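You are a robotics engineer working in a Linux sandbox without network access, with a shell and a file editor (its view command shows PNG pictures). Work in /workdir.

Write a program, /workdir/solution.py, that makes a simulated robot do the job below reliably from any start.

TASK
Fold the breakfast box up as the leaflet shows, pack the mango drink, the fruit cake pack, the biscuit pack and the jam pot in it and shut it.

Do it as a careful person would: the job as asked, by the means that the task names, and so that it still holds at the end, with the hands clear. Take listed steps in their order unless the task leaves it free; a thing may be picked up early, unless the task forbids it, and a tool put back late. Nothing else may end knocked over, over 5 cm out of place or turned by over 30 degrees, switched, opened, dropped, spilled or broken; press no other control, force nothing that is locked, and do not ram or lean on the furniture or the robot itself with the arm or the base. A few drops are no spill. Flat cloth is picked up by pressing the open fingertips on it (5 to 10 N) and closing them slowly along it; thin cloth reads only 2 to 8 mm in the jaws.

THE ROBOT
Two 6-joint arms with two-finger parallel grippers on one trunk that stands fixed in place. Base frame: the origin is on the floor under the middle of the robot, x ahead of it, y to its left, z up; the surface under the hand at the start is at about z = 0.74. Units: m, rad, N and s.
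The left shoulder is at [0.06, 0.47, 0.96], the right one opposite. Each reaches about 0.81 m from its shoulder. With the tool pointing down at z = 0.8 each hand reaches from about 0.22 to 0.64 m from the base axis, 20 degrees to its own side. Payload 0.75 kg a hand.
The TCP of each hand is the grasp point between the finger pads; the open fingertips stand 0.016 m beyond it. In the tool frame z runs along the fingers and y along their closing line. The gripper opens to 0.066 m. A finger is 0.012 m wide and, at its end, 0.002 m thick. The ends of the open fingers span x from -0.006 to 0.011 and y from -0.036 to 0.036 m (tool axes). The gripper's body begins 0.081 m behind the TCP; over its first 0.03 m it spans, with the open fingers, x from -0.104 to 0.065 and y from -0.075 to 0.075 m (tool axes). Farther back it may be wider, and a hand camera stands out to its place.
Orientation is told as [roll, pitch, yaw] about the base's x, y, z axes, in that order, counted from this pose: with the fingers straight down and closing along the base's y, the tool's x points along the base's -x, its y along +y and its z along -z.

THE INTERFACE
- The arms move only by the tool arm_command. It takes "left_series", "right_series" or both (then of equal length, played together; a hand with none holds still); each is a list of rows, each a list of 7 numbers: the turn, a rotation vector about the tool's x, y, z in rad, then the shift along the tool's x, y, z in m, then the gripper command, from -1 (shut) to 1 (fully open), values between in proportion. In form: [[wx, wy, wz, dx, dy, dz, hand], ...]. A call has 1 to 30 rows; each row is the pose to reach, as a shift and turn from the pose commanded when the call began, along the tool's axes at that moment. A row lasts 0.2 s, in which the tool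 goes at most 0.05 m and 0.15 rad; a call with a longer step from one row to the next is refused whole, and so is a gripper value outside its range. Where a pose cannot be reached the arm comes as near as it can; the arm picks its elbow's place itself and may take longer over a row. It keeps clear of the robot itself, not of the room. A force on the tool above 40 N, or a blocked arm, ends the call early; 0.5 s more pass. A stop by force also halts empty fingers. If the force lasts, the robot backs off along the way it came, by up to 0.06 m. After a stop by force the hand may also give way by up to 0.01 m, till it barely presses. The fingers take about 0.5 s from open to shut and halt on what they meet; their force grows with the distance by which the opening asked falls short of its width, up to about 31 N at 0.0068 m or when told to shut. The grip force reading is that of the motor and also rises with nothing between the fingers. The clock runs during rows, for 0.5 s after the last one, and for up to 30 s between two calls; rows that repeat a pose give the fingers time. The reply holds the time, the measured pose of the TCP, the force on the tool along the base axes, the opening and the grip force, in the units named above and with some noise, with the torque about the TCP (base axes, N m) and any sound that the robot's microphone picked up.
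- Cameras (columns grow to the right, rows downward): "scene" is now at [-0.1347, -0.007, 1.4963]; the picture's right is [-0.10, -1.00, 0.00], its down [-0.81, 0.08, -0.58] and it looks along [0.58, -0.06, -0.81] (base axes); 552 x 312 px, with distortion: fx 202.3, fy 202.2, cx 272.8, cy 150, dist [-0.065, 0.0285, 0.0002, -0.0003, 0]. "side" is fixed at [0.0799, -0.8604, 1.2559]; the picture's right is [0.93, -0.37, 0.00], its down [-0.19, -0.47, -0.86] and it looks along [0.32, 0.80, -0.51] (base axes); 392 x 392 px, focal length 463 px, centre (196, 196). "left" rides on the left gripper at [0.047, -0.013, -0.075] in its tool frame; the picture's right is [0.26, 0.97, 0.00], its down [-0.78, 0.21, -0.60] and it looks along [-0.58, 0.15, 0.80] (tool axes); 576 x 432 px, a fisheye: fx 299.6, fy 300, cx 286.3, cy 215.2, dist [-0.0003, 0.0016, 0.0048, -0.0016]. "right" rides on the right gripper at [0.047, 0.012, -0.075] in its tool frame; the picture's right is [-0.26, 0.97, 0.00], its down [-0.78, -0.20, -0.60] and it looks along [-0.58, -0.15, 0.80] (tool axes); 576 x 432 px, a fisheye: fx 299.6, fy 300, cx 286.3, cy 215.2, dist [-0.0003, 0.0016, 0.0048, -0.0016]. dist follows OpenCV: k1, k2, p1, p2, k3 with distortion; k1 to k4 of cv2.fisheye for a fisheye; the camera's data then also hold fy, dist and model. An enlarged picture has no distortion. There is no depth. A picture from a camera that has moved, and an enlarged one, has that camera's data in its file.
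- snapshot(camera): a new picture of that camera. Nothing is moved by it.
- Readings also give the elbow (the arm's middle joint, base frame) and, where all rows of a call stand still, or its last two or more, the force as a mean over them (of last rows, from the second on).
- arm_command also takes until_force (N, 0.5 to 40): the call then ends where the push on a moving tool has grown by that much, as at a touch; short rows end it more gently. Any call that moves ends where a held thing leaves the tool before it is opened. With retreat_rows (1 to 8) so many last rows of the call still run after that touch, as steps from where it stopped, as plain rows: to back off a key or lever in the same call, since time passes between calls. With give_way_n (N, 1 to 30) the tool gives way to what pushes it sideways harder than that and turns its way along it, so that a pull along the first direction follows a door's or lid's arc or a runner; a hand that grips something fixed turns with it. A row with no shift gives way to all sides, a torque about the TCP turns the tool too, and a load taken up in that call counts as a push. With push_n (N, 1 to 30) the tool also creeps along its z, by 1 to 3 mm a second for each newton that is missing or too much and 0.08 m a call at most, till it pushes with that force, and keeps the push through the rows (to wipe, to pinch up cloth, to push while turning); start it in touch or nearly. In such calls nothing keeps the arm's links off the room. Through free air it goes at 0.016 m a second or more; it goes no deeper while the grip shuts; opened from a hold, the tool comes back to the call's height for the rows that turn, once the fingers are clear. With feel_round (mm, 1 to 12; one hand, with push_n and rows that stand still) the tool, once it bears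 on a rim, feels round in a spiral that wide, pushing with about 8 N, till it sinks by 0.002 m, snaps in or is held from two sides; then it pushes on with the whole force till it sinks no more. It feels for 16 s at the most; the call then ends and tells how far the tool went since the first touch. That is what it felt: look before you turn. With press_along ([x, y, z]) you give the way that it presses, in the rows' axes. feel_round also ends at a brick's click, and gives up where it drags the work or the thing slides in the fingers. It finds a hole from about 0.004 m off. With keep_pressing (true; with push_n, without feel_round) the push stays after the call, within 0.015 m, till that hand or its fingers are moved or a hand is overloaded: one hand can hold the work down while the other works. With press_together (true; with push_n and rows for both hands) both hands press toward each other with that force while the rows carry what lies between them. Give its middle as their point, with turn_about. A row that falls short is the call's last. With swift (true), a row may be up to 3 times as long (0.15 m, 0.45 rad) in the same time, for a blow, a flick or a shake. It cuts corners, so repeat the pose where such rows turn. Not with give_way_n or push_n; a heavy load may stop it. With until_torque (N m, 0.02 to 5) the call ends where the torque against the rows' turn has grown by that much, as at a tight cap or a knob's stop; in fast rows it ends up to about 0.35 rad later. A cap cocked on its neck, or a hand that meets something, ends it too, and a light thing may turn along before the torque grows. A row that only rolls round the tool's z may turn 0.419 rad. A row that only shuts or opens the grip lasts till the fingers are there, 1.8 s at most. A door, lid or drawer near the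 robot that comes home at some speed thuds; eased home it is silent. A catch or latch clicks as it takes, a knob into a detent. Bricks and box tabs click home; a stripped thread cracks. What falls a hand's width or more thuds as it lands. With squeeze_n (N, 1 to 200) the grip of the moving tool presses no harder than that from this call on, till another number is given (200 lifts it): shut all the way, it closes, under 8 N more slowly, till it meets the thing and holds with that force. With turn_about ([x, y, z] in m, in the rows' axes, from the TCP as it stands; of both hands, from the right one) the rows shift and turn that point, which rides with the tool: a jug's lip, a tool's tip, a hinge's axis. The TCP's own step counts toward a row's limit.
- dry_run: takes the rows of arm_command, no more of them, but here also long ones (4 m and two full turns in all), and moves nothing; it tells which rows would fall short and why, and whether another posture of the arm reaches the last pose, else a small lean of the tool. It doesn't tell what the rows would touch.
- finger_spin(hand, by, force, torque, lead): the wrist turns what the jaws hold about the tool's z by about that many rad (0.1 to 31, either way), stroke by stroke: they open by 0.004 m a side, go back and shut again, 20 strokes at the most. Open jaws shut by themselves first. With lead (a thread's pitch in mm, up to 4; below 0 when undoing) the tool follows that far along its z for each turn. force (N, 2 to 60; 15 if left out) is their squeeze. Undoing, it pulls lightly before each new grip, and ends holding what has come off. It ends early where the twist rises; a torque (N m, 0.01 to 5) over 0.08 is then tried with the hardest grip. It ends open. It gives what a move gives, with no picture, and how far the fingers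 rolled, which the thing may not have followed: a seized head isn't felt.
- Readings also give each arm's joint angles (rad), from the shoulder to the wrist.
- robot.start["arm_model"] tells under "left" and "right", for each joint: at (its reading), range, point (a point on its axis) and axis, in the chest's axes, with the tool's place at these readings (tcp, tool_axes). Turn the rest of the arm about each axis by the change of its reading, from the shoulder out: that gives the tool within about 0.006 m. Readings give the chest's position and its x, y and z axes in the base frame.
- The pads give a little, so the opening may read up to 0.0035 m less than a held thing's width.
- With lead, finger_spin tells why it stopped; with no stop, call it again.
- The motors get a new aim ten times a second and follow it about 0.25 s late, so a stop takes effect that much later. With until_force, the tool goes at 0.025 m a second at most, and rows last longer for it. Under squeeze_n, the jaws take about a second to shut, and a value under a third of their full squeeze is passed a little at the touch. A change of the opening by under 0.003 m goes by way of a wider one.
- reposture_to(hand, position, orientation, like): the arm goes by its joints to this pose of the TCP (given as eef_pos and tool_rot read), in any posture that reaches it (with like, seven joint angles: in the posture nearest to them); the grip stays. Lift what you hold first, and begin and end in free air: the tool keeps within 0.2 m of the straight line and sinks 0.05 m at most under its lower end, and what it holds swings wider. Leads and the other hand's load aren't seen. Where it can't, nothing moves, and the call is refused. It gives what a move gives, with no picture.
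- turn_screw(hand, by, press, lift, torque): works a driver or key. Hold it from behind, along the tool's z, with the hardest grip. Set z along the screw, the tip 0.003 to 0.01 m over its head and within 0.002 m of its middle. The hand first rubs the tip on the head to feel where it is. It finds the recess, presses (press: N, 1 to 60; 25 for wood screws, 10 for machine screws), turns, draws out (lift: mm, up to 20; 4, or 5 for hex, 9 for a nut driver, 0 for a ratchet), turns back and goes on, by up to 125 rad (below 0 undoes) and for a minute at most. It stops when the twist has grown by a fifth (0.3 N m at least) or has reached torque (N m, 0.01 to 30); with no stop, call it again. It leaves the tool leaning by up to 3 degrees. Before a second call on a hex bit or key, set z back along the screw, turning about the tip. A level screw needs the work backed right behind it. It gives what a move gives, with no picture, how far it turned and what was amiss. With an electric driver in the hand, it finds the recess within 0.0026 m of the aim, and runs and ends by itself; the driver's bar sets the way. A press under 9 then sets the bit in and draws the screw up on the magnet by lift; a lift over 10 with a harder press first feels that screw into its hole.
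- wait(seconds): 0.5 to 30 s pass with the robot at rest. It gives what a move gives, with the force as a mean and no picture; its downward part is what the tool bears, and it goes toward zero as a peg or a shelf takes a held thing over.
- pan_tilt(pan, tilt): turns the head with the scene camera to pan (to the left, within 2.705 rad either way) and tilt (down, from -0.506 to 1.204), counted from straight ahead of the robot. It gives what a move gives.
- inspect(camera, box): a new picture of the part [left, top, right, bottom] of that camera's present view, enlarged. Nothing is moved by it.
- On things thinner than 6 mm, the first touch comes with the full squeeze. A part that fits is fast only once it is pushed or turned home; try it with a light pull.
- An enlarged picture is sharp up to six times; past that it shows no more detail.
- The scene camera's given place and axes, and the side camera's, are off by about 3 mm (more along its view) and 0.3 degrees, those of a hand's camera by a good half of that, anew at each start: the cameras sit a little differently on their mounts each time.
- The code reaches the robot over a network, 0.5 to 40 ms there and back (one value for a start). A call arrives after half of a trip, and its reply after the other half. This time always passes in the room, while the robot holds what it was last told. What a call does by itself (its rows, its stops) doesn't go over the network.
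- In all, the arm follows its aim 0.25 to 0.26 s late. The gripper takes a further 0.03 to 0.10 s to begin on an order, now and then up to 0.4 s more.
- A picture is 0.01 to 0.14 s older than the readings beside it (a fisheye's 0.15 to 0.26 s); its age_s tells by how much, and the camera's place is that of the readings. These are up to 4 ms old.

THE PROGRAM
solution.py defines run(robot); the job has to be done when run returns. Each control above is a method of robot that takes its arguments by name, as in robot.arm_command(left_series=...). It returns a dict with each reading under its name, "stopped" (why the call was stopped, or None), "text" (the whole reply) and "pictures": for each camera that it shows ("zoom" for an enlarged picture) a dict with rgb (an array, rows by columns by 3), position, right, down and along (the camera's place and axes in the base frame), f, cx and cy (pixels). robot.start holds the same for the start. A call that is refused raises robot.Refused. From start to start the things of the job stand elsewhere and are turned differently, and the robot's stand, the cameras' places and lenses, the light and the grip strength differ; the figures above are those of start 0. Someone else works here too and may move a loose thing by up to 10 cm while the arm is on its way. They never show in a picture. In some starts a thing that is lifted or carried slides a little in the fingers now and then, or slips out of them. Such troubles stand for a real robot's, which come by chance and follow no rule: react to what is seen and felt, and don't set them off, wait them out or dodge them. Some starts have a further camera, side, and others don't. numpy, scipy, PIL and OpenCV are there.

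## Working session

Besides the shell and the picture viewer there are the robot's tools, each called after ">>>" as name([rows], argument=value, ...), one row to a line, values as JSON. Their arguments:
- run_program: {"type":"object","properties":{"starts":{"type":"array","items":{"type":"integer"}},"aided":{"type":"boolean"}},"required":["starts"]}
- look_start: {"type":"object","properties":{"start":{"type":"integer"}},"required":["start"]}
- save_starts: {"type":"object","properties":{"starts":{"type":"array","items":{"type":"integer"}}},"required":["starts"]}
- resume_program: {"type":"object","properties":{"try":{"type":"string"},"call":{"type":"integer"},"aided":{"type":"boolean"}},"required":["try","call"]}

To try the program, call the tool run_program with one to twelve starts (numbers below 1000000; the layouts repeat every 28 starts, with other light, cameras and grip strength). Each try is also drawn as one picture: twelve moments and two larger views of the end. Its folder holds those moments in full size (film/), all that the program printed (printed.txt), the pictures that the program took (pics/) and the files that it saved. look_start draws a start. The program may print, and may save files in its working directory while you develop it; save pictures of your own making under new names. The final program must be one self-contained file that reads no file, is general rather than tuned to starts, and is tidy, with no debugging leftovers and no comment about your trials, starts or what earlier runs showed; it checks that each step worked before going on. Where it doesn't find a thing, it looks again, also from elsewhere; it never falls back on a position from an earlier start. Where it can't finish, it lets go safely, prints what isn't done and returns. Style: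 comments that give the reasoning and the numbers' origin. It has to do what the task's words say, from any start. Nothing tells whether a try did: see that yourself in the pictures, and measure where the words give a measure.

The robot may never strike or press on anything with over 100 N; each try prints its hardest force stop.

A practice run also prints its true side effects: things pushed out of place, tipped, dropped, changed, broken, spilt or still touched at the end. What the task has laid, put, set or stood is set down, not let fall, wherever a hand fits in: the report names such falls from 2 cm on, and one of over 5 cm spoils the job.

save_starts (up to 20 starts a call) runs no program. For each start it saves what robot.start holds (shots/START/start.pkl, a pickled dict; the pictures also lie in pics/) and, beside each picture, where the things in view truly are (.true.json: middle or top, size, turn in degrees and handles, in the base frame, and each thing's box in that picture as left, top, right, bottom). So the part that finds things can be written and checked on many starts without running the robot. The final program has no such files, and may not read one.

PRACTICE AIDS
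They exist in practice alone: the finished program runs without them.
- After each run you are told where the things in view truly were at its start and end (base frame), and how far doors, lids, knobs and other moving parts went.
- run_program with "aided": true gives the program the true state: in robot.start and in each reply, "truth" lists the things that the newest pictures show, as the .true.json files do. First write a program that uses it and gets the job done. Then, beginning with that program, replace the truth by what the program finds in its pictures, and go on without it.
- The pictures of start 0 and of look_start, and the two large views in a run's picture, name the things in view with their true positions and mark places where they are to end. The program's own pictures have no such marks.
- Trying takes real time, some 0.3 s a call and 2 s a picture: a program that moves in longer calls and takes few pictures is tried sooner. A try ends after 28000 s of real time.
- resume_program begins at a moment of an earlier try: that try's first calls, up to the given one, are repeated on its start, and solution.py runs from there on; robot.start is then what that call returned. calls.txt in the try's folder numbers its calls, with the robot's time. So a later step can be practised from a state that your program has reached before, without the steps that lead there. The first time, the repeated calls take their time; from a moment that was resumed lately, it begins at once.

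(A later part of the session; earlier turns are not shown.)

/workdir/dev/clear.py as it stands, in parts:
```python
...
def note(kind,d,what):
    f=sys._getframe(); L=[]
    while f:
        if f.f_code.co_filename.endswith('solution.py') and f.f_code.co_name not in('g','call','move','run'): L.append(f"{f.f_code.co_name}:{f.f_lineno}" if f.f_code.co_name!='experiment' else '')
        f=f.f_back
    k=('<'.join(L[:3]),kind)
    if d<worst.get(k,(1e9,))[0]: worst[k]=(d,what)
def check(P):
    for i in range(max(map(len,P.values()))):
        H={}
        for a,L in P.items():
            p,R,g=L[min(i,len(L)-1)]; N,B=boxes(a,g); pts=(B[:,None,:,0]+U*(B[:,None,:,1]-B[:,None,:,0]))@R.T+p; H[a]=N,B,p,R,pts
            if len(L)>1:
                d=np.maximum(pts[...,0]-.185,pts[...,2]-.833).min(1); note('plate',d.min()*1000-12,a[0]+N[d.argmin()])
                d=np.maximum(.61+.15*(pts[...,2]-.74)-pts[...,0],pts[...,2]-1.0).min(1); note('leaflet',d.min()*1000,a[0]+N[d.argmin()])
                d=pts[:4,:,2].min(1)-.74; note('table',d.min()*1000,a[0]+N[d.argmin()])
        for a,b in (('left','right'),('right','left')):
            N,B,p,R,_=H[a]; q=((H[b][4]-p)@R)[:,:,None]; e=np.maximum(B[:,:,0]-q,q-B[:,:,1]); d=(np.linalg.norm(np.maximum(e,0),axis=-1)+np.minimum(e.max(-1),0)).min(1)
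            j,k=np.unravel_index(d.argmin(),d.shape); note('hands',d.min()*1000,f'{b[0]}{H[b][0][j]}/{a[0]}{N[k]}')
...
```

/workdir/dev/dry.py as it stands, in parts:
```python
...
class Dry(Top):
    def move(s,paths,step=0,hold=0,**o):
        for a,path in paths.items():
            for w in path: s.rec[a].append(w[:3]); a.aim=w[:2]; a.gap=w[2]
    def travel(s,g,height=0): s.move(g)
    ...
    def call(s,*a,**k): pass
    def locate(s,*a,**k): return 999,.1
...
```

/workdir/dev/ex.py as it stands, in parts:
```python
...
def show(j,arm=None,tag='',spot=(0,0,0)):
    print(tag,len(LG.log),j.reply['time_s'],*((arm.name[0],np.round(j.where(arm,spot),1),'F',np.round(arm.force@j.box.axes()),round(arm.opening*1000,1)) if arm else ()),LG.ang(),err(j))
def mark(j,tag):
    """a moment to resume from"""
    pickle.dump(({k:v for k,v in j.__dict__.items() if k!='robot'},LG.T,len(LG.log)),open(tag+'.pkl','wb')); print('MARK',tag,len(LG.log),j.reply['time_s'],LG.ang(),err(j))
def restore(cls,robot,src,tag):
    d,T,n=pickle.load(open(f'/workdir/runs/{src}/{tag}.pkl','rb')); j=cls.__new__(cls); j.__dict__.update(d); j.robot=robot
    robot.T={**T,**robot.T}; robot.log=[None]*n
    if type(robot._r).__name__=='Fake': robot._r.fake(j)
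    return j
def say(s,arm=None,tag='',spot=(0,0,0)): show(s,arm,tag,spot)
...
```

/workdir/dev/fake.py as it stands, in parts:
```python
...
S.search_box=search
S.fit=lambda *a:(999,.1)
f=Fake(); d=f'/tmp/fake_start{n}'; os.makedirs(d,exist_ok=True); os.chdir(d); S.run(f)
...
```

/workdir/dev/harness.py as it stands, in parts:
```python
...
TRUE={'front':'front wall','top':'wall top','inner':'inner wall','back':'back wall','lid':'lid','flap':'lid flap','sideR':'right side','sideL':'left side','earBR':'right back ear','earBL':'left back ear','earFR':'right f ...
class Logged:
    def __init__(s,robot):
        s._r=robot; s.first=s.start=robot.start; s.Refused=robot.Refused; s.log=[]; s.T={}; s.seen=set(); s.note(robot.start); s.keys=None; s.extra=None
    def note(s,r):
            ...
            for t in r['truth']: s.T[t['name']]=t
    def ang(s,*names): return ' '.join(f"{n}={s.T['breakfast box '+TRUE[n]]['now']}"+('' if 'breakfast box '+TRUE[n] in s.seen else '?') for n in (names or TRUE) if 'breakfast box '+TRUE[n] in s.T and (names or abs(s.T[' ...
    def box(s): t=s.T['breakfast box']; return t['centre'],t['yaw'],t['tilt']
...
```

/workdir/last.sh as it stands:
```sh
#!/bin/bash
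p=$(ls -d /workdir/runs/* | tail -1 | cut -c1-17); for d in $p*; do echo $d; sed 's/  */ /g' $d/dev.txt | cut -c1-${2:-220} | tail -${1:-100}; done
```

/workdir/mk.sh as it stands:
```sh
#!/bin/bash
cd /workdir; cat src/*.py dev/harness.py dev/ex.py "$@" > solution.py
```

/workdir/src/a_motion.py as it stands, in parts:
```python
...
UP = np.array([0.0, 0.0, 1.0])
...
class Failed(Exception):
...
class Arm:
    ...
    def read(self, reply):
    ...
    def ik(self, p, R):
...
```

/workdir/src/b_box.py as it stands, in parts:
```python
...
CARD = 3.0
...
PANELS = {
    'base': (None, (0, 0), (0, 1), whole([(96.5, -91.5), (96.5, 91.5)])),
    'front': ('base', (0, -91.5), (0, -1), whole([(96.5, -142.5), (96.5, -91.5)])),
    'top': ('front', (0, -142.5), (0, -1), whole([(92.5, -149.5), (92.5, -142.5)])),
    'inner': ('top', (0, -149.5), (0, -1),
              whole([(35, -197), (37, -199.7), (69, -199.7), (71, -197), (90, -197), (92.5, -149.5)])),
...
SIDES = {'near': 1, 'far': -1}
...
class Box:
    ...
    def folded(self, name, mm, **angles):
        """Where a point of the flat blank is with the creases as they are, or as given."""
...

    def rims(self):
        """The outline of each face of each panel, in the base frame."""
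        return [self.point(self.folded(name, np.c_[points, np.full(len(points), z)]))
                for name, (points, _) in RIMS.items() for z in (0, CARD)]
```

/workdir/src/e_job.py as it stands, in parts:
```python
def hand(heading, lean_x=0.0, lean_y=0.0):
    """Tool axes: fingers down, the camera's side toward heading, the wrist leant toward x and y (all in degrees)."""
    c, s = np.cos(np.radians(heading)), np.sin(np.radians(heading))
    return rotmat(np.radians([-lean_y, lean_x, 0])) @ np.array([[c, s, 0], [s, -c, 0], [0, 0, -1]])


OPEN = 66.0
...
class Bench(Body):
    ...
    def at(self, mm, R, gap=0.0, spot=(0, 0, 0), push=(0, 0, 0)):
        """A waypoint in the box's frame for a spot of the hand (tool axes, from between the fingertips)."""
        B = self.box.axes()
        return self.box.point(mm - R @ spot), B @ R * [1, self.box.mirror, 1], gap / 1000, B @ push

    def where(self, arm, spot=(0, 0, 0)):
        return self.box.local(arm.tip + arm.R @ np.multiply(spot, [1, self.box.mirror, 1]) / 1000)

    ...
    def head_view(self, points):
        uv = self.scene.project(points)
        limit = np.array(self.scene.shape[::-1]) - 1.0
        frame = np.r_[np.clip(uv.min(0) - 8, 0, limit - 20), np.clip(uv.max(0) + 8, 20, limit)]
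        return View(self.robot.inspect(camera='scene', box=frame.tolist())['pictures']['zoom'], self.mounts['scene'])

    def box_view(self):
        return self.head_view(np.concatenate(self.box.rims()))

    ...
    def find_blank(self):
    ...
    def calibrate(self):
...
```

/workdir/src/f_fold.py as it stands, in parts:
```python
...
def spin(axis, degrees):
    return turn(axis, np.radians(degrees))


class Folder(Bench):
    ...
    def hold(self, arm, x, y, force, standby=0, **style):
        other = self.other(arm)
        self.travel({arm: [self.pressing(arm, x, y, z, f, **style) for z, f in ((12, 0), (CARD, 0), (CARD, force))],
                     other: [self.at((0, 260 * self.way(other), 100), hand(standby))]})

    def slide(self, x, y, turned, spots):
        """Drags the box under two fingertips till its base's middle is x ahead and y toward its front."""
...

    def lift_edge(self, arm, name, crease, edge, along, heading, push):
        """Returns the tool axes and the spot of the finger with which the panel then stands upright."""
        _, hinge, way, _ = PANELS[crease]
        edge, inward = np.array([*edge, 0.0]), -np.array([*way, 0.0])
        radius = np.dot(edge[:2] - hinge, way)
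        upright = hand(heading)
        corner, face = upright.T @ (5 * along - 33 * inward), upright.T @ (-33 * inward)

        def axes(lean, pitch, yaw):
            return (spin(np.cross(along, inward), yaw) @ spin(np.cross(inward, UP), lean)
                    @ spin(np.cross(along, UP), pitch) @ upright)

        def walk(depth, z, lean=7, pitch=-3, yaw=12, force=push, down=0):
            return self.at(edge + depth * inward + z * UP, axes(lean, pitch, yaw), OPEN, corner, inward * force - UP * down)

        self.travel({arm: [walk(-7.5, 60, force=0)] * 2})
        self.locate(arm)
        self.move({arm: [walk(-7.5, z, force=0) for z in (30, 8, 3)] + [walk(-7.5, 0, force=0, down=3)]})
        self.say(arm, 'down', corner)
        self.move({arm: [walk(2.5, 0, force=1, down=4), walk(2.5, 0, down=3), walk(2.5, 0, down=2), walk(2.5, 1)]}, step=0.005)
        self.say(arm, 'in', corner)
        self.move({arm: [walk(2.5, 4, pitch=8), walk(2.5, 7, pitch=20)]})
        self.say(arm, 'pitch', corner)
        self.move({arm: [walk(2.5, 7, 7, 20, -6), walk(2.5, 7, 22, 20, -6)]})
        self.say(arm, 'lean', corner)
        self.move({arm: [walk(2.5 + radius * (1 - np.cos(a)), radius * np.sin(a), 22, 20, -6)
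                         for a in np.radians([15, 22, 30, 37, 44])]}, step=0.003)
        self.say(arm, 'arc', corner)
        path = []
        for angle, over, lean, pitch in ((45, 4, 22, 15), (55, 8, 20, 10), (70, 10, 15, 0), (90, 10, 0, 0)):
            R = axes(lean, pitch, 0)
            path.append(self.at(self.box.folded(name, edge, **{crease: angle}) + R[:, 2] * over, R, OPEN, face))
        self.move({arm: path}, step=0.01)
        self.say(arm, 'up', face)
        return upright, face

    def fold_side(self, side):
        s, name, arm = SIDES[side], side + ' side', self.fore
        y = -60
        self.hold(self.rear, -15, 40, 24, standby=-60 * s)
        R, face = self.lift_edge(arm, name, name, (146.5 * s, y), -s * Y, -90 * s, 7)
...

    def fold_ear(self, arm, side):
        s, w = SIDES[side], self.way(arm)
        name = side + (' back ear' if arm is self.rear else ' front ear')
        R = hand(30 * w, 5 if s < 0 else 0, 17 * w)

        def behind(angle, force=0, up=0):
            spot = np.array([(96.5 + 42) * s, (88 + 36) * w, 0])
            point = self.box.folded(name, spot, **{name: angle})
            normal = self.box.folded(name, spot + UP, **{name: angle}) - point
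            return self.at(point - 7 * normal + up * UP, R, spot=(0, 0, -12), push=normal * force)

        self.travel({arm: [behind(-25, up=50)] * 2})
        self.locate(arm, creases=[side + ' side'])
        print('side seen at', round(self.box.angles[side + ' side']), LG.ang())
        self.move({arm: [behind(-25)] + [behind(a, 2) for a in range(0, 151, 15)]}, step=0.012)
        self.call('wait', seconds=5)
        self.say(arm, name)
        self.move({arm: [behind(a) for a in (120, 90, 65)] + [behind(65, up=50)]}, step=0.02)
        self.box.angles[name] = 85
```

```bash
cd /workdir
python3 - <<'E'
s=open('src/f_fold.py').read()
a=s.index("    def lift_edge(self"); b=s.index("    def fold_ear")
s=s[:a]+'''    def lift_edge(self, arm, name, crease, edge, along, heading, push):
        """Raises a flat panel to 72 degrees; returns the spot of the finger that it then leans on."""
        _, hinge, way, _ = PANELS[crease]
        edge, inward = np.array([*edge, 0.0]), -np.array([*way, 0.0])
        radius = np.dot(edge[:2] - hinge, way)
        upright = hand(heading)
        corner, face = upright.T @ (5 * along - 33 * inward), upright.T @ (-33 * inward)

        def axes(lean, pitch, yaw):
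            return (spin(np.cross(along, inward), yaw) @ spin(np.cross(inward, UP), lean)
                    @ spin(np.cross(along, UP), pitch) @ upright)

        def walk(depth, z, lean=13, pitch=-3, yaw=12, share=1.0, down=0):
            return self.at(edge + depth * inward + z * UP, axes(lean, pitch, yaw), OPEN, corner,
                           inward * share * (push + attempt) - UP * down)

        for attempt in range(4):
            self.travel({arm: [walk(-7.5, 50, share=0)] * 2}, height=60)
            self.locate(arm)
            self.move({arm: [walk(-7.5, z, share=0) for z in (8, 3)] + [walk(-7.5, 0, share=0, down=3)]})
            self.move({arm: [walk(1, 0, share=0.1, down=4), walk(1, 0, down=3), walk(1, 0, down=2),
                             walk(1, 3, pitch=8), walk(1, 5, pitch=20), walk(1, 5, 15, 20, -4), walk(1, 5, 22, 20, -8)]},
                      step=0.005, swing=0.08)
            self.say(arm, 'hooked', corner)
            if (self.where(arm, corner) - edge) @ inward < 0.75 * (push + attempt):
                break
        else:
            raise Failed(f'no finger gets under the edge of the {name}')
        self.move({arm: [walk(1 + radius * (1 - np.cos(a)), radius * np.sin(a), 22, 20, -8)
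                         for a in np.radians([14, 21, 28])]}, step=0.004)
        self.say(arm, 'arc', corner)
        path = []
        for angle, over, lean, pitch, share in ((36, 6, 22, 15, 0.8), (46, 12, 22, 10, 0.6), (58, 17, 20, 5, 0.5),
                                                (72, 18, 15, 0, 0.4)):
            R = axes(lean, pitch, -0.4 * pitch)
            tip = self.box.folded(name, edge, **{crease: angle}) + R[:, 2] * over
            path.append(self.at(tip, R, OPEN, face, inward * share * push))
        self.move({arm: path}, step=0.008)
        self.say(arm, 'up', face)
        return face

    def fold_side(self, side):
        s, name, arm = SIDES[side], side + ' side', self.fore
        y = -62
        self.hold(self.rear, -15, 38, 26, standby=-60 * s)
        face = self.lift_edge(arm, name, name, (146.5 * s, y), -s * Y, -90 * s, 11)

        def behind(angle, radius=38, force=0):
            point, normal = self.box.underside(name, ((96.5 + radius) * s, y), **{name: angle})
            return self.at(point, hand(-90 * s, 0, -12), OPEN, face, normal * force)

        self.move({arm: [behind(95, force=4), behind(112, force=5), behind(131, force=6)]}, step=0.015)
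        self.call('wait', seconds=6)
        self.say(arm, 'over', face)
        self.move({arm: [behind(95), behind(62), behind(62, 70)]}, step=0.02)
        self.box.angles[name] = 75

'''+s[b:]
s=s.replace('''            spot = np.array([(96.5 + 42) * s, (88 + 36) * w, 0])
            point = self.box.folded(name, spot, **{name: angle})
            normal = self.box.folded(name, spot + UP, **{name: angle}) - point
''','''            point, normal = self.box.underside(name, ((96.5 + 42) * s, (88 + 36) * w), **{name: angle})
''').replace('''        self.locate(arm, creases=[side + ' side'])
        print('side seen at', round(self.box.angles[side + ' side']), LG.ang())
''','''        self.locate(arm)
''').replace("        self.box.angles[name] = 85\n","        self.box.angles.update({name: 86, side + ' side': 67})\n")
open('src/f_fold.py','w').write(s)
s=open('src/b_box.py').read()
s=s.replace('''    def rims(self):''','''    def underside(self, name, spot, **angles):
        """A spot on the face of a panel that lay on the table, and the way into the card there."""
        point, above = self.folded(name, [(*spot, 0), (*spot, 1)], **angles)
        return point, above - point

    def rims(self):''')
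open('src/b_box.py','w').write(s)
E
cat > dev/e10.py <<'E'
def experiment(robot):
    j=Folder(robot); j.find_blank(); j.calibrate(); mark(j,'cal')
    for side,x,y,t in (('far',.376,.066,13),('near',.445,.04,0)):
        j.slide(x,y,t,(-175,-117,-60,117,180,240,300,335)); mark(j,'s'+side)
        j.fold_side(side); mark(j,side)
        j.fold_ear(j.fore,side)
        j.hold(j.fore,-15,-60,12,30); j.fold_ear(j.rear,side); mark(j,'e'+side)
    j.hold(j.rear,-15,40,22); j.locate(creases=['far side','near side']); print(j.box.angles['far side'],j.box.angles['near side']); mark(j,'front')
    j.lift_edge(j.fore,'inner','front',(0,-197),X,0,9); mark(j,'up')
E
./mk.sh dev/e10.py; for s in 7 6; do CL=8 python3 dev/fake.py $s | cut -c1-300; done
```

```text
7 | sim time | 69.2 | lines | 8 | experiment:822 fold_side:725 lift_edge:707 Error Failed('no finger gets under the edge of the far side')
    travel:552<hold:639<fold_side:724 table -3 rbracket
6 | sim time | 68.2 | lines | 8 | experiment:822 fold_side:725 lift_edge:707 Error Failed('no finger gets under the edge of the far side')
    travel:552<hold:639<fold_side:724 table -3 lbracket
```

```bash
cd /workdir && sed -i 's/^S.fit=lambda/S.STIFF=S.STIFF*1e9; S.Arm.lead=lambda s,q:0*q\nS.fit=lambda/' dev/fake.py; for s in 7 6; do CL=14 python3 dev/fake.py $s | cut -c1-300; done
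```

```text
7 | sim time | 70.5 | lines | 10 | experiment:824 fold_ear:746 travel:552 move:148 Error Failed('the right hand cannot reach [ 0.5208 -0.0359  0.8313] [ 0.6897  1.0946  0.4921  0.1987  1.3699 -0.0723]')
6 | sim time | 69.5 | lines | 10 | experiment:824 fold_ear:746 travel:552 move:148 Error Failed('the left hand cannot reach [0.5208 0.0359 0.8313] [ 0.6897  1.0946  0.4921  0.1987  1.3699 -0.0723]')
```

```bash
cd /workdir && sed -i 's/R = hand(30 \* w, 5 if s < 0 else 0, 17 \* w)/R = hand(30 * w, 13 if s < 0 < w else 0, 17 * w)/' src/f_fold.py; python3 - <<'E'
s=open('/workdir/dev/clear.py').read()
s=s.replace("            if len(L)>1:\n","            if len(L)>1:\n                A=arms.setdefault(a,S.Arm(a,{a+'_eef_pos':p,a+'_tool_rot':[0,0,0],a+'_contact_force':0,a+'_finger_gap':0})); q=A.ik(p,R); m=np.minimum(q-S.Q_LOW,S.Q_HIGH-q); note('reach',m.min()*250,f'q{m.argmin()+1}={q[m.argmin()]:.2f}')\n")
open('/workdir/dev/clear.py','w').write(s)
E
./mk.sh dev/e10.py; for s in 7; do CL=14 python3 dev/fake.py $s | cut -c1-300; done
```

```text
7 | sim time | 73.2 | lines | 10 | experiment:824 fold_ear:748 move:148 Error Failed('the right hand cannot reach [ 0.5347 -0.0139  0.76  ] [ 0.7156  1.1288  0.6866  0.1825  0.9915 -0.1092]')
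```

```bash
cd /workdir && grep -h -o "fall short.\{0,200\}\|out of reach.\{0,200\}\|joints allow.\{0,160\}" runs/*/dev.txt runs/*/printed.txt | sort | uniq -c | sort -rn | head -8 | cut -c1-260
```

```text
      3 out of reach, approached as far as the arm can': "row 1 (row 1: the arm would meet the robot's body; short by 0.005 m and 0.0 rad)"}
      2 fall short: row 1 (row 1: the arm would meet the robot's body; short by 0.065 m and 0.052 rad; no clear posture reaches the last pose from here)", 'left hand would fall short': "row 1 (row 1: the arm would meet
      1 out of reach, approached as far as the arm can': "row 7 (row 7: the arm would meet the robot's body; short by 0.012 m and 0.017 rad)"}
      1 out of reach, approached as far as the arm can': "row 6 (row 6: the arm would meet the robot's body; short by 0.008 m and 0.0 rad)"}
      1 out of reach, approached as far as the arm can': "row 2 (row 2: the arm would meet the robot's body; short by 0.003 m and 0.0 rad)"}
      1 out of reach, approached as far as the arm can': "row 1 (row 1: the arm would meet the robot's body; short by 0.01 m and 0.017 rad)"}
      1 out of reach, approached as far as the arm can': "row 1 (row 1: the arm would meet the robot's body; short by 0.003 m and 0.0 rad)"}
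      1 joints allow a turn about the tool's z of: [3.142, -2.967]
```

```bash
cd /workdir && sed -i 's/R = hand(30 \* w, 13 if s < 0 < w else 0, 17 \* w)/R = hand(45, 16, 22) if s < 0 < w else hand(30 * w, 0, 17 * w)/' src/f_fold.py; sed -i "s/('far',.376,.066,13)/('far',.374,.062,10)/" dev/e10.py; ./mk.sh dev/e10.py; for s in 7; do CL=18 python3 dev/fake.py $s | cut -c1-300; done
```

```text
7 | sim time | 160.6 | lines | 26
    slide:671< leaflet 18 lrail
    lift_edge:699<fold_side:725< reach 18 q2=1.05
```

>>> run_program(starts=[7,6], aided=true)

```text
start 7: the program ran to its end; ended at 256 s after 131 calls; force stops 0; side effects: hk box is still touched; hk box inner is still touched; hk box left back ear is still touched; picture: runs/026_start7/film.png
truly, at the start (base frame, m): breakfast box middle [0.462, 0.07, 0.741], turned -175.0 degrees; mango drink middle [0.319, 0.318, 0.756], turned 78.0 degrees; breakfast box inside top [0.462, 0.068, 0.743], turned -175.0 degrees; fruit cake pack middle [0.329, 0.442, 0.756], turned -48.0 degrees; biscuit pack middle [0.327, -0.371, 0.753], turned -134.0 degrees; jam pot middle [0.445, -0.479, 0.757], turned 174.0 degrees; breakfast box inner wall middle [0.446, 0.244, 0.741], turned to -0.0 degrees (shut 90.0, open 0.0); breakfast box wall top middle [0.448, 0.215, 0.741], turned to -0.0 degrees (shut 90.0, open 0.0); breakfast box front wall middle [0.451, 0.187, 0.741], turned to -0.0 degrees (shut 90.0, open 0.0); breakfast box right lid wing middle [0.373, -0.172, 0.741], turned to 0.0 degrees (shut 90.0, open 0.0); breakfast box right back ear middle [0.352, -0.058, 0.741], turned to 0.0 degrees (shut 90.0, open 0.0); breakfast box right front ear middle [0.329, 0.175, 0.741],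 turned to -0.0 degrees (shut 90.0, open 0.0); breakfast box left front ear middle [0.572, 0.198, 0.741], turned to -0.0 degrees (shut 90.0, open 0.0); breakfast box lid middle [0.484, -0.158, 0.741], turned to 0.0 degrees (shut 90.0, open 0.0); breakfast box back wall middle [0.473, -0.047, 0.741], turned to -0.0 degrees (shut 90.0, open 0.0); breakfast box right side middle [0.341, 0.058, 0.741], turned to 0.0 degrees (shut 90.0, open 0.0)
truly, at the end (base frame, m): breakfast box middle [0.438, 0.032, 0.741], turned 179.0 degrees; mango drink middle [0.319, 0.318, 0.756], turned 78.0 degrees; breakfast box inside top [0.438, 0.03, 0.743], turned 179.0 degrees; fruit cake pack middle [0.329, 0.442, 0.756], turned -48.0 degrees; biscuit pack middle [0.327, -0.371, 0.753], turned -134.0 degrees; jam pot middle [0.445, -0.479, 0.757], turned 174.0 degrees; breakfast box inner wall middle [0.44, 0.151, 0.819], turned to 6.5 degrees (shut 90.0, open 0.0); breakfast box wall top middle [0.44, 0.146, 0.791], turned to 7.5 degrees (shut 90.0, open 0.0); breakfast box back wall middle [0.437, -0.085, 0.741], turned to 0.2 degrees (shut 90.0, open 0.0); breakfast box left back ear middle [0.525, -0.064, 0.778], turned to 75.9 degrees (shut 90.0, open 0.0); breakfast box front wall middle [0.44, 0.134, 0.765], turned to 65.5 degrees (shut 90.0, open 0.0); breakfast box left side middle [0.549, 0.03, 0.763], turned to 55.7 degrees (shut 90.0, open 0.0); breakfast box right back ear middle [0.354, -0.056, 0.778], turned to 89.3 degrees (shut 90.0, open 0.0); breakfast box right front ear middle [0.356, 0.124, 0.778], turned to 84.8 degrees (shut 90.0, open 0.0); breakfast box left front ear middle [0.527, 0.127, 0.778], turned to 74.2 degrees (shut 90.0, open 0.0); breakfast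 box right side middle [0.33, 0.033, 0.764], turned to 61.2 degrees (shut 90.0, open 0.0)
truly, parts that move: breakfast box inner wall turns from 90 (shut) to 0 (open) degrees: -0 at the start, -0 to 10.6 on the way, 6.5 at the end; breakfast box wall top turns from 90 (shut) to 0 (open) degrees: -0 at the start, -0.1 to 11.8 on the way, 7.5 at the end; breakfast box front wall turns from 90 (shut) to 0 (open) degrees: -0 at the start, -0 to 65.5 on the way, 65.5 at the end; breakfast box right lid wing turns from 90 (shut) to 0 (open) degrees: 0 at the start, 0 to 0 on the way, 0 at the end; breakfast box right back ear turns from 90 (shut) to 0 (open) degrees: 0 at the start, 0 to 153.4 on the way, 89.3 at the end; breakfast box right front ear turns from 90 (shut) to 0 (open) degrees: -0 at the start, -0 to 146.1 on the way, 84.8 at the end; breakfast box left front ear turns from 90 (shut) to 0 (open) degrees: -0 at the start, -0 to 148.5 on the way, 74.2 at the end; breakfast box lid turns from 90 (shut) to 0 (open) degrees: 0 at the start, -0.3 to 0 on the way, -0.1 at the end

start 6: the program ran to its end; ended at 219 s after 106 calls; force stops 0; side effects: hk box is still touched; hk box inner is still touched; picture: runs/026_start6/film.png
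truly, at the start (base frame, m): breakfast box middle [0.406, -0.122, 0.741], turned -11.0 degrees; mango drink middle [0.368, 0.458, 0.756], turned 133.0 degrees; breakfast box inside top [0.406, -0.121, 0.743], turned -11.0 degrees; fruit cake pack middle [0.505, 0.325, 0.756], turned -128.0 degrees; biscuit pack middle [0.3, -0.43, 0.753], turned -105.0 degrees; jam pot middle [0.389, -0.409, 0.757], turned -98.0 degrees; breakfast box left back ear middle [0.309, 0.016, 0.741], turned to 0.0 degrees (shut 90.0, open 0.0); breakfast box front wall middle [0.383, -0.237, 0.741], turned to -0.0 degrees (shut 90.0, open 0.0); breakfast box left lid wing middle [0.342, 0.128, 0.741], turned to 0.0 degrees (shut 90.0, open 0.0); breakfast box wall top middle [0.377, -0.266, 0.741], turned to -0.0 degrees (shut 90.0, open 0.0); breakfast box back wall middle [0.429, -0.008, 0.741], turned to -0.0 degrees (shut 90.0, open 0.0); breakfast box inner wall middle [0.371, -0.294, 0.741], turned to -0.0 degrees (shut 90.0, open 0.0); breakfast box lid middle [0.451, 0.102, 0.741], turned to 0.0 degrees (shut 90.0, open 0.0); breakfast box left front ear middle [0.263, -0.214, 0.741], turned to -0.0 degrees (shut 90.0, open 0.0); breakfast box left side middle [0.286, -0.098, 0.741], turned to 0.0 degrees (shut 90.0, open 0.0); breakfast box right front ear middle [0.502, -0.262, 0.741], turned to -0.0 degrees (shut 90.0, open 0.0)
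truly, at the end (base frame, m): breakfast box middle [0.436, -0.029, 0.741], turned 1.0 degrees; mango drink middle [0.368, 0.458, 0.756], turned 133.0 degrees; breakfast box inside top [0.436, -0.028, 0.743], turned 1.0 degrees; fruit cake pack middle [0.509, 0.378, 0.756], turned -135.0 degrees; biscuit pack middle [0.3, -0.43, 0.753], turned -105.0 degrees; jam pot middle [0.389, -0.409, 0.757], turned -98.0 degrees; breakfast box inner wall middle [0.439, -0.149, 0.819], turned to 6.5 degrees (shut 90.0, open 0.0); breakfast box wall top middle [0.438, -0.144, 0.791], turned to 7.6 degrees (shut 90.0, open 0.0); breakfast box back wall middle [0.434, 0.088, 0.741], turned to 0.2 degrees (shut 90.0, open 0.0); breakfast box right back ear middle [0.523, 0.069, 0.778], turned to 73.2 degrees (shut 90.0, open 0.0); breakfast box front wall middle [0.438, -0.132, 0.765], turned to 64.8 degrees (shut 90.0, open 0.0); breakfast box right side middle [0.547, -0.027, 0.763], turned to 55.4 degrees (shut 90.0, open 0.0); breakfast box left back ear middle [0.352, 0.058, 0.777], turned to 89.5 degrees (shut 90.0, open 0.0); breakfast box left front ear middle [0.356, -0.121, 0.778], turned to 85.5 degrees (shut 90.0, open 0.0); breakfast box right front ear middle [0.526, -0.124, 0.778], turned to 73.5 degrees (shut 90.0, open 0.0); breakfast box left side middle [0.328, -0.031, 0.764], turned to 62.4 degrees (shut 90.0, open 0.0)
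truly, parts that move: breakfast box left back ear turns from 90 (shut) to 0 (open) degrees: 0 at the start, 0 to 153.5 on the way, 89.5 at the end; breakfast box front wall turns from 90 (shut) to 0 (open) degrees: -0 at the start, -0 to 64.8 on the way, 64.8 at the end; breakfast box left lid wing turns from 90 (shut) to 0 (open) degrees: 0 at the start, 0 to 0 on the way, 0 at the end; breakfast box wall top turns from 90 (shut) to 0 (open) degrees: -0 at the start, -0.1 to 13.1 on the way, 7.6 at the end; breakfast box back wall turns from 90 (shut) to 0 (open) degrees: -0 at the start, -0 to 0.2 on the way, 0.2 at the end; breakfast box inner wall turns from 90 (shut) to 0 (open) degrees: -0 at the start, -0 to 11.9 on the way, 6.5 at the end; breakfast box lid turns from 90 (shut) to 0 (open) degrees: 0 at the start, -0.3 to 0 on the way, -0.1 at the end; breakfast box left front ear turns from 90 (shut) to 0 (open) degrees: -0 at the start, -0 to 147.7 on the way, 85.5 at the end
```

```bash
cd /workdir && ./last.sh 45 170 | grep -v 'calibrated'
```

```text
/workdir/runs/026_start6
MARK cal 21 20.9 err[ 2.9 -4.1 -0.4]
missing [-35. 65. 2.] missing [-5. -0. -1.] MARK sfar 27 35.9 err[ 3.5 -4.4 -0.4]
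hooked 34 52.9 r [-143. -67.8 4.1] F [-4. -5. 2.] 66.1 sideR=4.4 err[ 6. -3.9 0.8]
arc 35 54.7 r [-137.3 -70.1 20.4] F [-15. 3. -4.] 66.1 sideR=23.7 err[ 8. -2.9 1.4]
up 36 56.8 r [-113.3 -67.5 34.2] F [-11. 5. -2.] 66.1 sideR=59.6 err[ 8. -2.9 1.4]
over 38 65.2 r [-76.7 -65.7 35.8] F [-11. 5. -1.] 66.1 sideR=110.7 err[ 8.6 -2.8 1.7]
MARK far 39 66.9 sideR=63.9 err[ 8.8 -2.8 1.8]
far front ear 45 82.2 r [-85.5 -56.6 38. ] F [ 4. -4. 2.] 0.0 sideR=55.7 earFR=148.9 err[ 8.1 -7.9 0.6]
far back ear 53 104.4 l [-93.5 57.1 42.8] F [7. 5. 1.] 0.0 sideR=55.4 earBR=153.8 earFR=39.0 err[ 8.7 -6.9 -0.1]
MARK efar 54 106.3 sideR=54.4 earBR=89.6 earFR=39.6 err[ 8.7 -7.1 -0.1]
missing [69. 17. 11.] missing [32. -1. 5.] missing [ 5. -1. 1.] missing [ 0. 0. -0.] MARK snear 70 129.0 sideR=54.4 earBR=89.6? earFR=42.9 err[ 3.5 -4.9 -0.5]
hooked 77 146.1 r [145.9 -62.3 4.4] F [ 7. 5. -3.] 66.1 sideR=55.1 sideL=4.4 earBR=80.5 earFR=42.9? err[ 2. -4.6 -0.8]
arc 78 147.8 r [142.1 -62.7 19.6] F [11. -3. -5.] 66.1 sideR=55.1 sideL=21.6 earBR=80.5 earFR=42.9? err[ 1. -4.8 -0.9]
up 79 150.0 r [109.2 -58.4 31.6] F [ 2. 6. -2.] 66.1 sideR=55.1 sideL=65.6 earBR=80.5 earFR=42.9? err[ 0.1 -4.8 -1.3]
over 81 158.4 r [ 71.8 -58.9 30.9] F [ 7. -2. 4.] 66.1 sideR=55.1 sideL=127.5 earBR=80.5 earFR=42.9 err[ 0.2 -4.6 -1.2]
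MARK near 82 160.1 sideR=55.1 sideL=73.9 earBR=80.5 earFR=42.9? err[ 0.2 -4.6 -1.2]
near front ear 87 173.4 r [ 82.4 -56.4 37. ] F [ 2. -4. 3.] 0.0 sideR=55.1 sideL=66.7 earBR=80.5 earFR=42.9? earFL=147.4 err[ 3.5 -4.4 -0.3]
near back ear 95 195.6 l [89.7 54.6 40.7] F [0. 1. 2.] 0.0 sideR=55.1 sideL=62.5 earBR=80.5 earBL=153.5 earFR=42.0 earFL=85.5 err[ 2.4 -5.1 -0.2]
MARK enear 96 197.5 sideR=55.1 sideL=62.4 earBR=80.5? earBL=89.5 earFR=42.0 earFL=85.5 err[ 2.4 -5.1 -0.2]
56.10658559179423 64.05059660003906
MARK front 99 204.8 sideR=55.4 sideL=62.4 earBR=73.4 earBL=89.5 earFR=42.1? earFL=85.5 err[ 3.4 -4.8 -0.3]
hooked 104 212.3 r [ -0.9 -197. 5.6] F [-9. -2. -4.] 66.1 front=2.5 sideR=55.4 sideL=62.4 earBR=73.2 earBL=89.5 earFR=42.1 earFL=85.5 err[ 2.4 -5.2 -0.5]
arc 105 215.6 r [ -1.4 -181.2 52.2] F [ 2. -5. -3.] 66.1 front=17.9 top=13.1 inner=11.9 sideR=55.4 sideL=62.4 earBR=73.2 earBL=89.5 earFR=42.1 earFL=85.5 err[ 2.4 -5.2 -0
up 106 218.5 r [ 0.3 -120.8 84. ] F [ 6. -7. -0.] 66.1 front=64.8 top=7.6 inner=6.5 sideR=55.4 sideL=62.4 earBR=73.2 earBL=89.5 earFR=73.5 earFL=85.5 err[ 2.4 -5.2 -0.5]
MARK up 106 218.5 front=64.8 top=7.6 inner=6.5 sideR=55.4 sideL=62.4 earBR=73.2 earBL=89.5 earFR=73.5 earFL=85.5 err[ 2.4 -5.2 -0.5]
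/workdir/runs/026_start7
MARK cal 21 21.4 err[4.5 1.7 0.1]
missing [-93. -10. 4.] missing [-17. -2. 3.] missing [-6. -1. 2.] missing [-2. -0. -0.] MARK sfar 37 46.7 err[4.7 1.5 0.3]
hooked 44 64.1 l [-129.6 -58.7 5.3] F [ 6. -5. 8.] 65.3 err[ 7.8 1.6 -0.6]
hooked 49 73.0 l [-128.6 -58.1 5.5] F [ 5. -5. 6.] 65.6 err[ 7.9 2. -0.8]
hooked 54 81.9 l [-141.7 -68.2 3.2] F [-6. -6. 2.] 66.0 sideL=4.3 err[ 9.1 1.3 -1.3]
arc 55 83.7 l [-136.1 -69.3 21.5] F [-17. 3. -5.] 66.0 sideL=25.9 err[ 9.7 0.8 -1.6]
up 56 85.8 l [-113.3 -66.9 33.3] F [-12. 6. -4.] 66.0 sideL=59.5 err[ 9.7 1. -1.6]
over 58 94.3 l [-76.7 -64.2 35.7] F [-11. 5. -2.] 66.0 sideL=110.9 err[10.2 0.7 -1.8]
MARK far 59 96.1 sideL=64.0 err[10.2 0.7 -1.8]
far front ear 65 111.6 l [-84.8 -56.2 39. ] F [ 4. -4. 1.] 0.0 sideL=55.6 earFL=148.5 err[10.6 5.5 -1.1]
far back ear 73 133.9 r [-93.3 56.8 39.4] F [9. 6. 2.] 0.0 sideL=55.8 earBL=156.4 earFL=38.5 err[10.7 4.6 -0.1]
MARK efar 74 135.9 sideL=54.8 earBL=91.3 earFL=39.1 err[10.5 4.6 -0.1]
missing [ 75. -18. -14.] missing [54. 4. -9.] missing [22. 1. -4.] missing [ 7. 1. -1.] missing [-1. -0. -0.] MARK snear 95 165.4 sideL=54.8 earBL=91.3? earFL=43.3 err[4.
hooked 102 182.7 l [145.7 -62. 5.9] F [ 7. 2. -5.] 66.0 sideR=6.5 sideL=55.7 earBL=78.8 earFL=43.3? err[3. 0.3 0.6]
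arc 103 184.5 l [141.9 -62.3 20. ] F [11. -3. -5.] 66.0 sideR=23.0 sideL=55.7 earBL=78.8 earFL=43.3? err[2.4 0.1 0.8]
up 104 186.7 l [111. -59.1 31.4] F [ 4. 5. -3.] 66.0 sideR=64.6 sideL=55.7 earBL=78.7 earFL=43.3? err[2.3 0.3 0.9]
over 106 195.2 l [ 72.8 -59.2 32. ] F [ 8. -4. 4.] 66.0 sideR=126.1 sideL=55.7 earBL=78.7 earFL=43.3 err[1.9 0.3 0.9]
MARK near 107 196.9 sideR=72.9 sideL=55.7 earBL=78.7 earFL=43.3? err[2. 0.3 0.9]
near front ear 112 210.4 l [ 83.1 -56.5 37.1] F [ 2. -3. 1.] 0.0 sideR=65.8 sideL=55.7 earBL=78.7 earFR=146.0 earFL=43.3? err[5.3 1.8 0.2]
near back ear 120 232.6 r [89.8 56.1 39.3] F [1. 5. 1.] 0.0 sideR=61.5 sideL=55.7 earBR=153.4 earBL=78.7 earFR=84.9 earFL=43.4 err[3. 2.8 0.4]
MARK enear 121 234.6 sideR=61.2 sideL=55.7 earBR=89.4 earBL=78.7? earFR=84.9 earFL=43.4 err[3. 2.8 0.4]
57.0287047817634 59.548609747944795
MARK front 124 241.9 sideR=61.2 sideL=55.7 earBR=89.3 earBL=76.3 earFR=84.8 earFL=43.4? err[4.7 2. 0. ]
hooked 129 249.6 l [ -1.2 -196.9 6. ] F [-6. -4. -4.] 66.0 front=2.5 top=1.6 inner=1.2 sideR=61.2 sideL=55.7 earBR=89.3 earBL=76.0 earFR=84.8 earFL=43.5 err[4.6 2.7 0.5]
arc 130 253.0 l [ -2. -180. 52.8] F [ 1. -5. -5.] 66.0 front=20.7 top=11.8 inner=10.6 sideR=61.2 sideL=55.7 earBR=89.3 earBL=76.0 earFR=84.8 earFL=43.5 err[4.6 2.9 0.5]
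up 131 255.9 l [ -0.8 -119.8 85.6] F [ 5. -7. 2.] 66.0 front=65.4 top=7.5 inner=6.5 sideR=61.2 sideL=55.7 earBR=89.3 earBL=75.9 earFR=84.8 earFL=74.1 err[4.6 2.9 0.5]
MARK up 131 255.9 front=65.4 top=7.5 inner=6.5 sideR=61.2 sideL=55.7 earBR=89.3 earBL=75.9 earFR=84.8 earFL=74.1 err[4.6 2.9 0.5]
```

```bash
cd /workdir
cat >> src/f_fold.py <<'E'

    def crease_rim(self, arm, depth, first):
        def clamp(front, bend, gap=0):
            point, normal = self.box.underside('inner', (0, -197 + depth), front=front, top=bend)
            return self.at(point + normal * max(gap, CARD) / 2, hand(0, 0, front + bend - 90), gap)

        self.move({arm: [clamp(72, 4, gap) for gap in (66, 55, 44, 33, 22, 11, 5, 0, 0)[0 if first else 5:]]}, step=0.02)
        self.say(arm, 'clamped')
        self.move({arm: [clamp(72 - 0.55 * bend, bend) for bend in (15, 30, 45, 60)]}, step=0.01, swing=0.06)
        self.say(arm, 'bent')
        self.move({arm: [clamp(72 - 0.55 * bend, bend) for bend in (40, 20)] + [clamp(68, 10, 14)] * 2}, step=0.015)
        self.say(arm, 'back')

    def roll(self, arm):
        def over(bend, radius, lean, gap=None, force=0):
            point, normal = self.box.underside('inner', (0, -149.5 - radius), front=88, top=min(bend, 92),
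                                               inner=max(bend - 92, 0))
            gap = (point[1] + 94) / np.cos(np.radians(lean)) if gap is None else gap
            R = hand(0, 0, -lean)
            return self.at(point, R, gap, R.T @ spin(X, lean) @ Y * gap / 2, normal * force)

        R = hand(0, 0, -12)
        self.move({arm: [self.at((0, -112, 80), R, 30), self.at((0, -120, 115), R, 30), self.at((0, -170, 112), R, 50),
                         self.at((0, -170, 85), R, 50), self.at((0, -140, 85), R, 50)]})
        self.say(arm, 'behind')
        for bend, radius, lean, gap, force in ((30, 32, 5, 50, 3), (55, 32, 10, 55, 4), (80, 32, 15, 60, 5), (100, 32, 15, 56, 5),
                                        (120, 32, 12, None, 6), (140, 32, 8, None, 6), (160, 32, 4, None, 4), (175, 34, 0, None, 0)):
            self.move({arm: [over(bend, radius, lean, gap, force)]}, step=0.008)
            self.say(arm, bend)
            self.head_view(self.box.point([(-120, -130, 0), (120, -20, 80), (-120, -20, 80), (120, -130, 0)]))
        self.move({arm: [self.at((0, -88, 18), hand(0))]}, hold=4)
        self.say(arm, 'pinched')
E
cat > dev/e12.py <<'E'
def experiment(robot):
    j=restore(Folder,robot,'026_start7','front'); a=j.fore
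    LG.only=('front','top','inner','sideR','sideL','earFR','earFL')
    for s,n in ((1,'near side'),(-1,'far side')):
        def behind(angle,r=40,f=0): p,nn=j.box.underside(n,((96.5+r)*s,-50),**{n:angle}); return j.at(p-nn*5,hand(-90,0,-15),0,(0,0,0),nn*f)
        j.travel({a:[behind(35,60),behind(40),behind(70),behind(92,f=4)]}); j.call('wait',seconds=5); show(j,a,'pushed'); j.move({a:[behind(50),behind(50,70)]}); show(j,a,'rel')
    j.travel({a:[j.at((0,-200,90),hand(0),OPEN)]})
    j.lift_edge(a,'inner','front',(0,-197),X,0,9)
    j.crease_rim(a,44,True); j.crease_rim(a,54,False); j.roll(a)
    j.move({a:[j.at((0,-88,18),hand(0),30),j.at((0,-88,90),hand(0),30)]}); show(j,a,'rel'); j.box_view()
E
python3 - <<'E'
s=open('/workdir/dev/harness.py').read()
s=s.replace("for n in (names or TRUE) if","for n in (names or s.only or TRUE) if").replace("s.keys=None;","s.keys=None; s.only=None;")
open('/workdir/dev/harness.py','w').write(s)
E
./mk.sh dev/e12.py; CL=14 python3 dev/fake.py 7 | cut -c1-300
```

```text
7 | sim time | 248.4 | lines | 3 | experiment:855 travel:552 move:148 Error Failed('the left hand cannot reach [0.5672 0.084  0.83  ] [ 0.5833  1.2449  0.1941  0.2166  1.5787 -0.9977]')
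```

```bash
cd /workdir && sed -i "s/((1,'near side'),(-1,'far side'))/((1,'near side'),)/" dev/e12.py; sed -i 's|R.T @ spin(X, lean) @ Y \* gap / 2|(0, -gap / 2, 0)|' src/f_fold.py; ./mk.sh dev/e12.py; CL=14 python3 dev/fake.py 7 | cut -c1-300
```

```text
7 | sim time | 289.9 | lines | 22
```

>>> resume_program(try="026_start7", call=124, aided=true)

```text
start 7: the program ran to its end; ended at 299 s after 38 calls; force stops 0; side effects: hk box is still touched; hk box left back ear is still touched; picture: runs/027_start7/film.png
truly, at the start (base frame, m): breakfast box middle [0.462, 0.07, 0.741], turned -175.0 degrees; mango drink middle [0.319, 0.318, 0.756], turned 78.0 degrees; breakfast box inside top [0.462, 0.068, 0.743], turned -175.0 degrees; fruit cake pack middle [0.329, 0.442, 0.756], turned -48.0 degrees; biscuit pack middle [0.327, -0.371, 0.753], turned -134.0 degrees; jam pot middle [0.445, -0.479, 0.757], turned 174.0 degrees; breakfast box inner wall middle [0.446, 0.244, 0.741], turned to -0.0 degrees (shut 90.0, open 0.0); breakfast box wall top middle [0.448, 0.215, 0.741], turned to -0.0 degrees (shut 90.0, open 0.0); breakfast box front wall middle [0.451, 0.187, 0.741], turned to -0.0 degrees (shut 90.0, open 0.0); breakfast box right lid wing middle [0.373, -0.172, 0.741], turned to 0.0 degrees (shut 90.0, open 0.0); breakfast box right back ear middle [0.352, -0.058, 0.741], turned to 0.0 degrees (shut 90.0, open 0.0); breakfast box right front ear middle [0.329, 0.175, 0.741], turned to -0.0 degrees (shut 90.0, open 0.0); breakfast box left front ear middle [0.572, 0.198, 0.741], turned to -0.0 degrees (shut 90.0, open 0.0); breakfast box lid middle [0.484, -0.158, 0.741], turned to 0.0 degrees (shut 90.0, open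 0.0); breakfast box back wall middle [0.473, -0.047, 0.741], turned to -0.0 degrees (shut 90.0, open 0.0); breakfast box right side middle [0.341, 0.058, 0.741], turned to 0.0 degrees (shut 90.0, open 0.0)
truly, at the end (base frame, m): breakfast box middle [0.439, 0.032, 0.741], turned 179.0 degrees; mango drink middle [0.319, 0.318, 0.756], turned 78.0 degrees; breakfast box inside top [0.439, 0.03, 0.743], turned 179.0 degrees; fruit cake pack middle [0.329, 0.442, 0.756], turned -48.0 degrees; biscuit pack middle [0.327, -0.371, 0.753], turned -134.0 degrees; jam pot middle [0.445, -0.479, 0.757], turned 174.0 degrees; breakfast box back wall middle [0.437, -0.085, 0.741], turned to 0.2 degrees (shut 90.0, open 0.0); breakfast box inner wall middle [0.441, 0.185, 0.796], turned to 18.5 degrees (shut 90.0, open 0.0); breakfast box left back ear middle [0.526, -0.064, 0.778], turned to 75.9 degrees (shut 90.0, open 0.0); breakfast box wall top middle [0.441, 0.168, 0.773], turned to 1.2 degrees (shut 90.0, open 0.0); breakfast box front wall middle [0.441, 0.145, 0.756], turned to 35.6 degrees (shut 90.0, open 0.0); breakfast box right back ear middle [0.361, -0.055, 0.774], turned to 89.3 degrees (shut 90.0, open 0.0); breakfast box right front ear middle [0.364, 0.124, 0.774], turned to 85.0 degrees (shut 90.0, open 0.0); breakfast box left side middle [0.55, 0.03, 0.763], turned to 55.5 degrees (shut 90.0, open 0.0); breakfast box left front ear middle [0.531, 0.134, 0.777], turned to 59.6 degrees (shut 90.0, open 0.0); breakfast box right side middle [0.335, 0.034, 0.766], turned to 73.1 degrees (shut 90.0, open 0.0)
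truly, parts that move: breakfast box inner wall turns from 90 (shut) to 0 (open) degrees: -0 at the start, -0 to 43.1 on the way, 18.5 at the end; breakfast box wall top turns from 90 (shut) to 0 (open) degrees: -0 at the start, -1.9 to 14.3 on the way, 1.2 at the end; breakfast box front wall turns from 90 (shut) to 0 (open) degrees: -0 at the start, -0 to 70.8 on the way, 35.6 at the end; breakfast box right lid wing turns from 90 (shut) to 0 (open) degrees: 0 at the start, 0 to 0 on the way, 0 at the end; breakfast box right back ear turns from 90 (shut) to 0 (open) degrees: 0 at the start, 0 to 153.4 on the way, 89.3 at the end; breakfast box right front ear turns from 90 (shut) to 0 (open) degrees: -0 at the start, -0 to 146.1 on the way, 85 at the end; breakfast box left front ear turns from 90 (shut) to 0 (open) degrees: -0 at the start, -0 to 148.5 on the way, 59.6 at the end; breakfast box lid turns from 90 (shut) to 0 (open) degrees: 0 at the start, -0.3 to 0 on the way, -0.2 at the end
```

```bash
cd /workdir && ./last.sh 45 170 | grep -v 'calibrated'
```

```text
/workdir/runs/027_start7
pushed 127 253.1 l [101.1 -50.7 40.9] F [10. -7. 2.] 0.0 sideR=92.0 sideL=55.7 earFR=84.8 earFL=43.5? err[3.5 2.2 0.4]
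rel 128 254.3 l [144.4 -51. 51.2] F [-3. 5. -2.] 0.0 sideR=73.2 sideL=55.7 earFR=84.8 earFL=43.5 err[3.5 2.2 0.4]
hooked 134 266.1 l [ -1.6 -196.9 7.6] F [-6. -5. -2.] 66.0 front=3.3 top=1.7 inner=1.3 sideR=73.2 sideL=55.7 earFR=84.8 earFL=43.5 err[4.1 2.3 0.5]
arc 135 269.5 l [ -2.2 -181. 52.8] F [ 1. -6. -3.] 66.0 front=20.5 top=11.6 inner=10.4 sideR=73.2 sideL=55.7 earFR=84.8 earFL=43.5 err[4.1 2.7 0.4]
up 136 272.5 l [ -0.3 -120. 85.8] F [ 6. -7. 1.] 66.0 front=65.6 top=7.7 inner=6.6 sideR=73.2 sideL=55.7 earFR=84.8 earFL=74.2 err[4.1 2.7 0.4]
clamped 137 275.1 l [ -1.8 -111.5 60.7] F [-9. 4. 0.] 2.0 front=69.0 top=3.7 inner=3.3 sideR=73.1 sideL=55.7 earFR=85.0 earFL=76.5 err[4.1 2.7 0.4]
bent 138 277.0 l [ -1.5 -128.2 49.6] F [ 6. -6. 4.] 2.0 front=46.3 top=14.3 inner=35.2 sideR=73.1 sideL=55.7 earFR=85.0 earFL=59.9 err[4.7 2.3 0.1]
back 139 278.8 l [ -1.4 -109.9 60.9] F [-7. 4. -1.] 14.3 front=64.1 top=2.8 inner=16.5 sideR=73.1 sideL=55.6 earFR=85.0 earFL=73.2 err[4.7 2.3 0.1]
clamped 140 280.1 l [ -2.6 -109.4 57. ] F [-5. 1. 3.] 2.0 front=70.8 top=-1.9 inner=7.1 sideR=73.1 sideL=55.6 earFR=85.0 earFL=77.7 err[4.7 2.3 0.1]
bent 141 282.1 l [ -2.8 -132.4 41.3] F [ 8. -9. 6.] 2.0 front=40.4 top=13.9 inner=43.1 sideR=73.1 sideL=55.6 earFR=85.0 earFL=59.7 err[4.7 2.3 0.1]
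back 142 283.9 l [ -1.8 -110. 51.6] F [-5. 1. -2.] 14.3 front=62.9 top=2.4 inner=18.8 sideR=73.1 sideL=55.6 earFR=85.0 earFL=72.3 err[4.7 2.3 0.1]
behind 143 285.8 l [ 1.6 -141.3 85.2] F [ 5. -3. 0.] 50.7 front=35.7 top=1.2 inner=18.5 sideR=73.1 sideL=55.5 earFR=85.0 earFL=59.6 err[4.7 2.3 0.1]
30 144 287.6 l [ 1.8 -98.7 85.4] F [ 7. -6. 0.] 50.7 front=35.7 top=1.2 inner=18.5 sideR=73.1 sideL=55.5 earFR=85.0 earFL=59.6 err[4.7 2.3 0.1]
55 146 288.8 l [ 2.3 -89.9 69.9] F [-0. 1. 2.] 55.4 front=35.6 top=1.2 inner=18.5 sideR=73.1 sideL=55.5 earFR=85.0 earFL=59.6 err[4.7 2.3 0.1]
80 148 290.0 l [ 3.3 -86.3 48.8] F [-2. 1. 1.] 60.5 front=35.6 top=1.2 inner=18.5 sideR=73.1 sideL=55.5 earFR=85.0 earFL=59.6 err[4.7 2.3 0.1]
100 150 291.0 l [ 3. -84.7 36. ] F [ 6. -4. 2.] 55.4 front=35.6 top=1.2 inner=18.5 sideR=73.1 sideL=55.5 earFR=85.0 earFL=59.6 err[4.7 2.3 0.1]
120 152 292.0 l [ 3.7 -83.4 26.6] F [ 6. -5. 1.] 37.4 front=35.6 top=1.2 inner=18.5 sideR=73.1 sideL=55.5 earFR=85.0 earFL=59.6 err[4.7 2.3 0.1]
140 154 293.0 l [ 2. -87.4 20.2] F [ 6. -5. 1.] 30.6 front=35.6 top=1.2 inner=18.5 sideR=73.1 sideL=55.5 earFR=85.0 earFL=59.6 err[4.7 2.3 0.1]
160 156 294.1 l [ 0.5 -90.5 19.5] F [ 6. -6. 1.] 21.4 front=35.6 top=1.2 inner=18.5 sideR=73.1 sideL=55.5 earFR=85.0 earFL=59.6 err[4.7 2.3 0.1]
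175 158 295.2 l [ -0.1 -87.5 20.2] F [ 6. -5. 2.] 13.6 front=35.6 top=1.2 inner=18.5 sideR=73.1 sideL=55.5 earFR=85.0 earFL=59.6 err[4.7 2.3 0.1]
pinched 160 296.8 l [ 0.4 -88.4 17.4] F [-1. 1. 2.] 0.0 front=35.6 top=1.2 inner=18.5 sideR=73.1 sideL=55.5 earFR=85.0 earFL=59.6 err[4.7 2.3 0.1]
rel 161 298.5 l [ -0.4 -88.1 91.1] F [ 1. 0. -3.] 29.9 front=35.6 top=1.2 inner=18.5 sideR=73.1 sideL=55.5 earFR=85.0 earFL=59.6 err[4.7 2.1 0.2]
```

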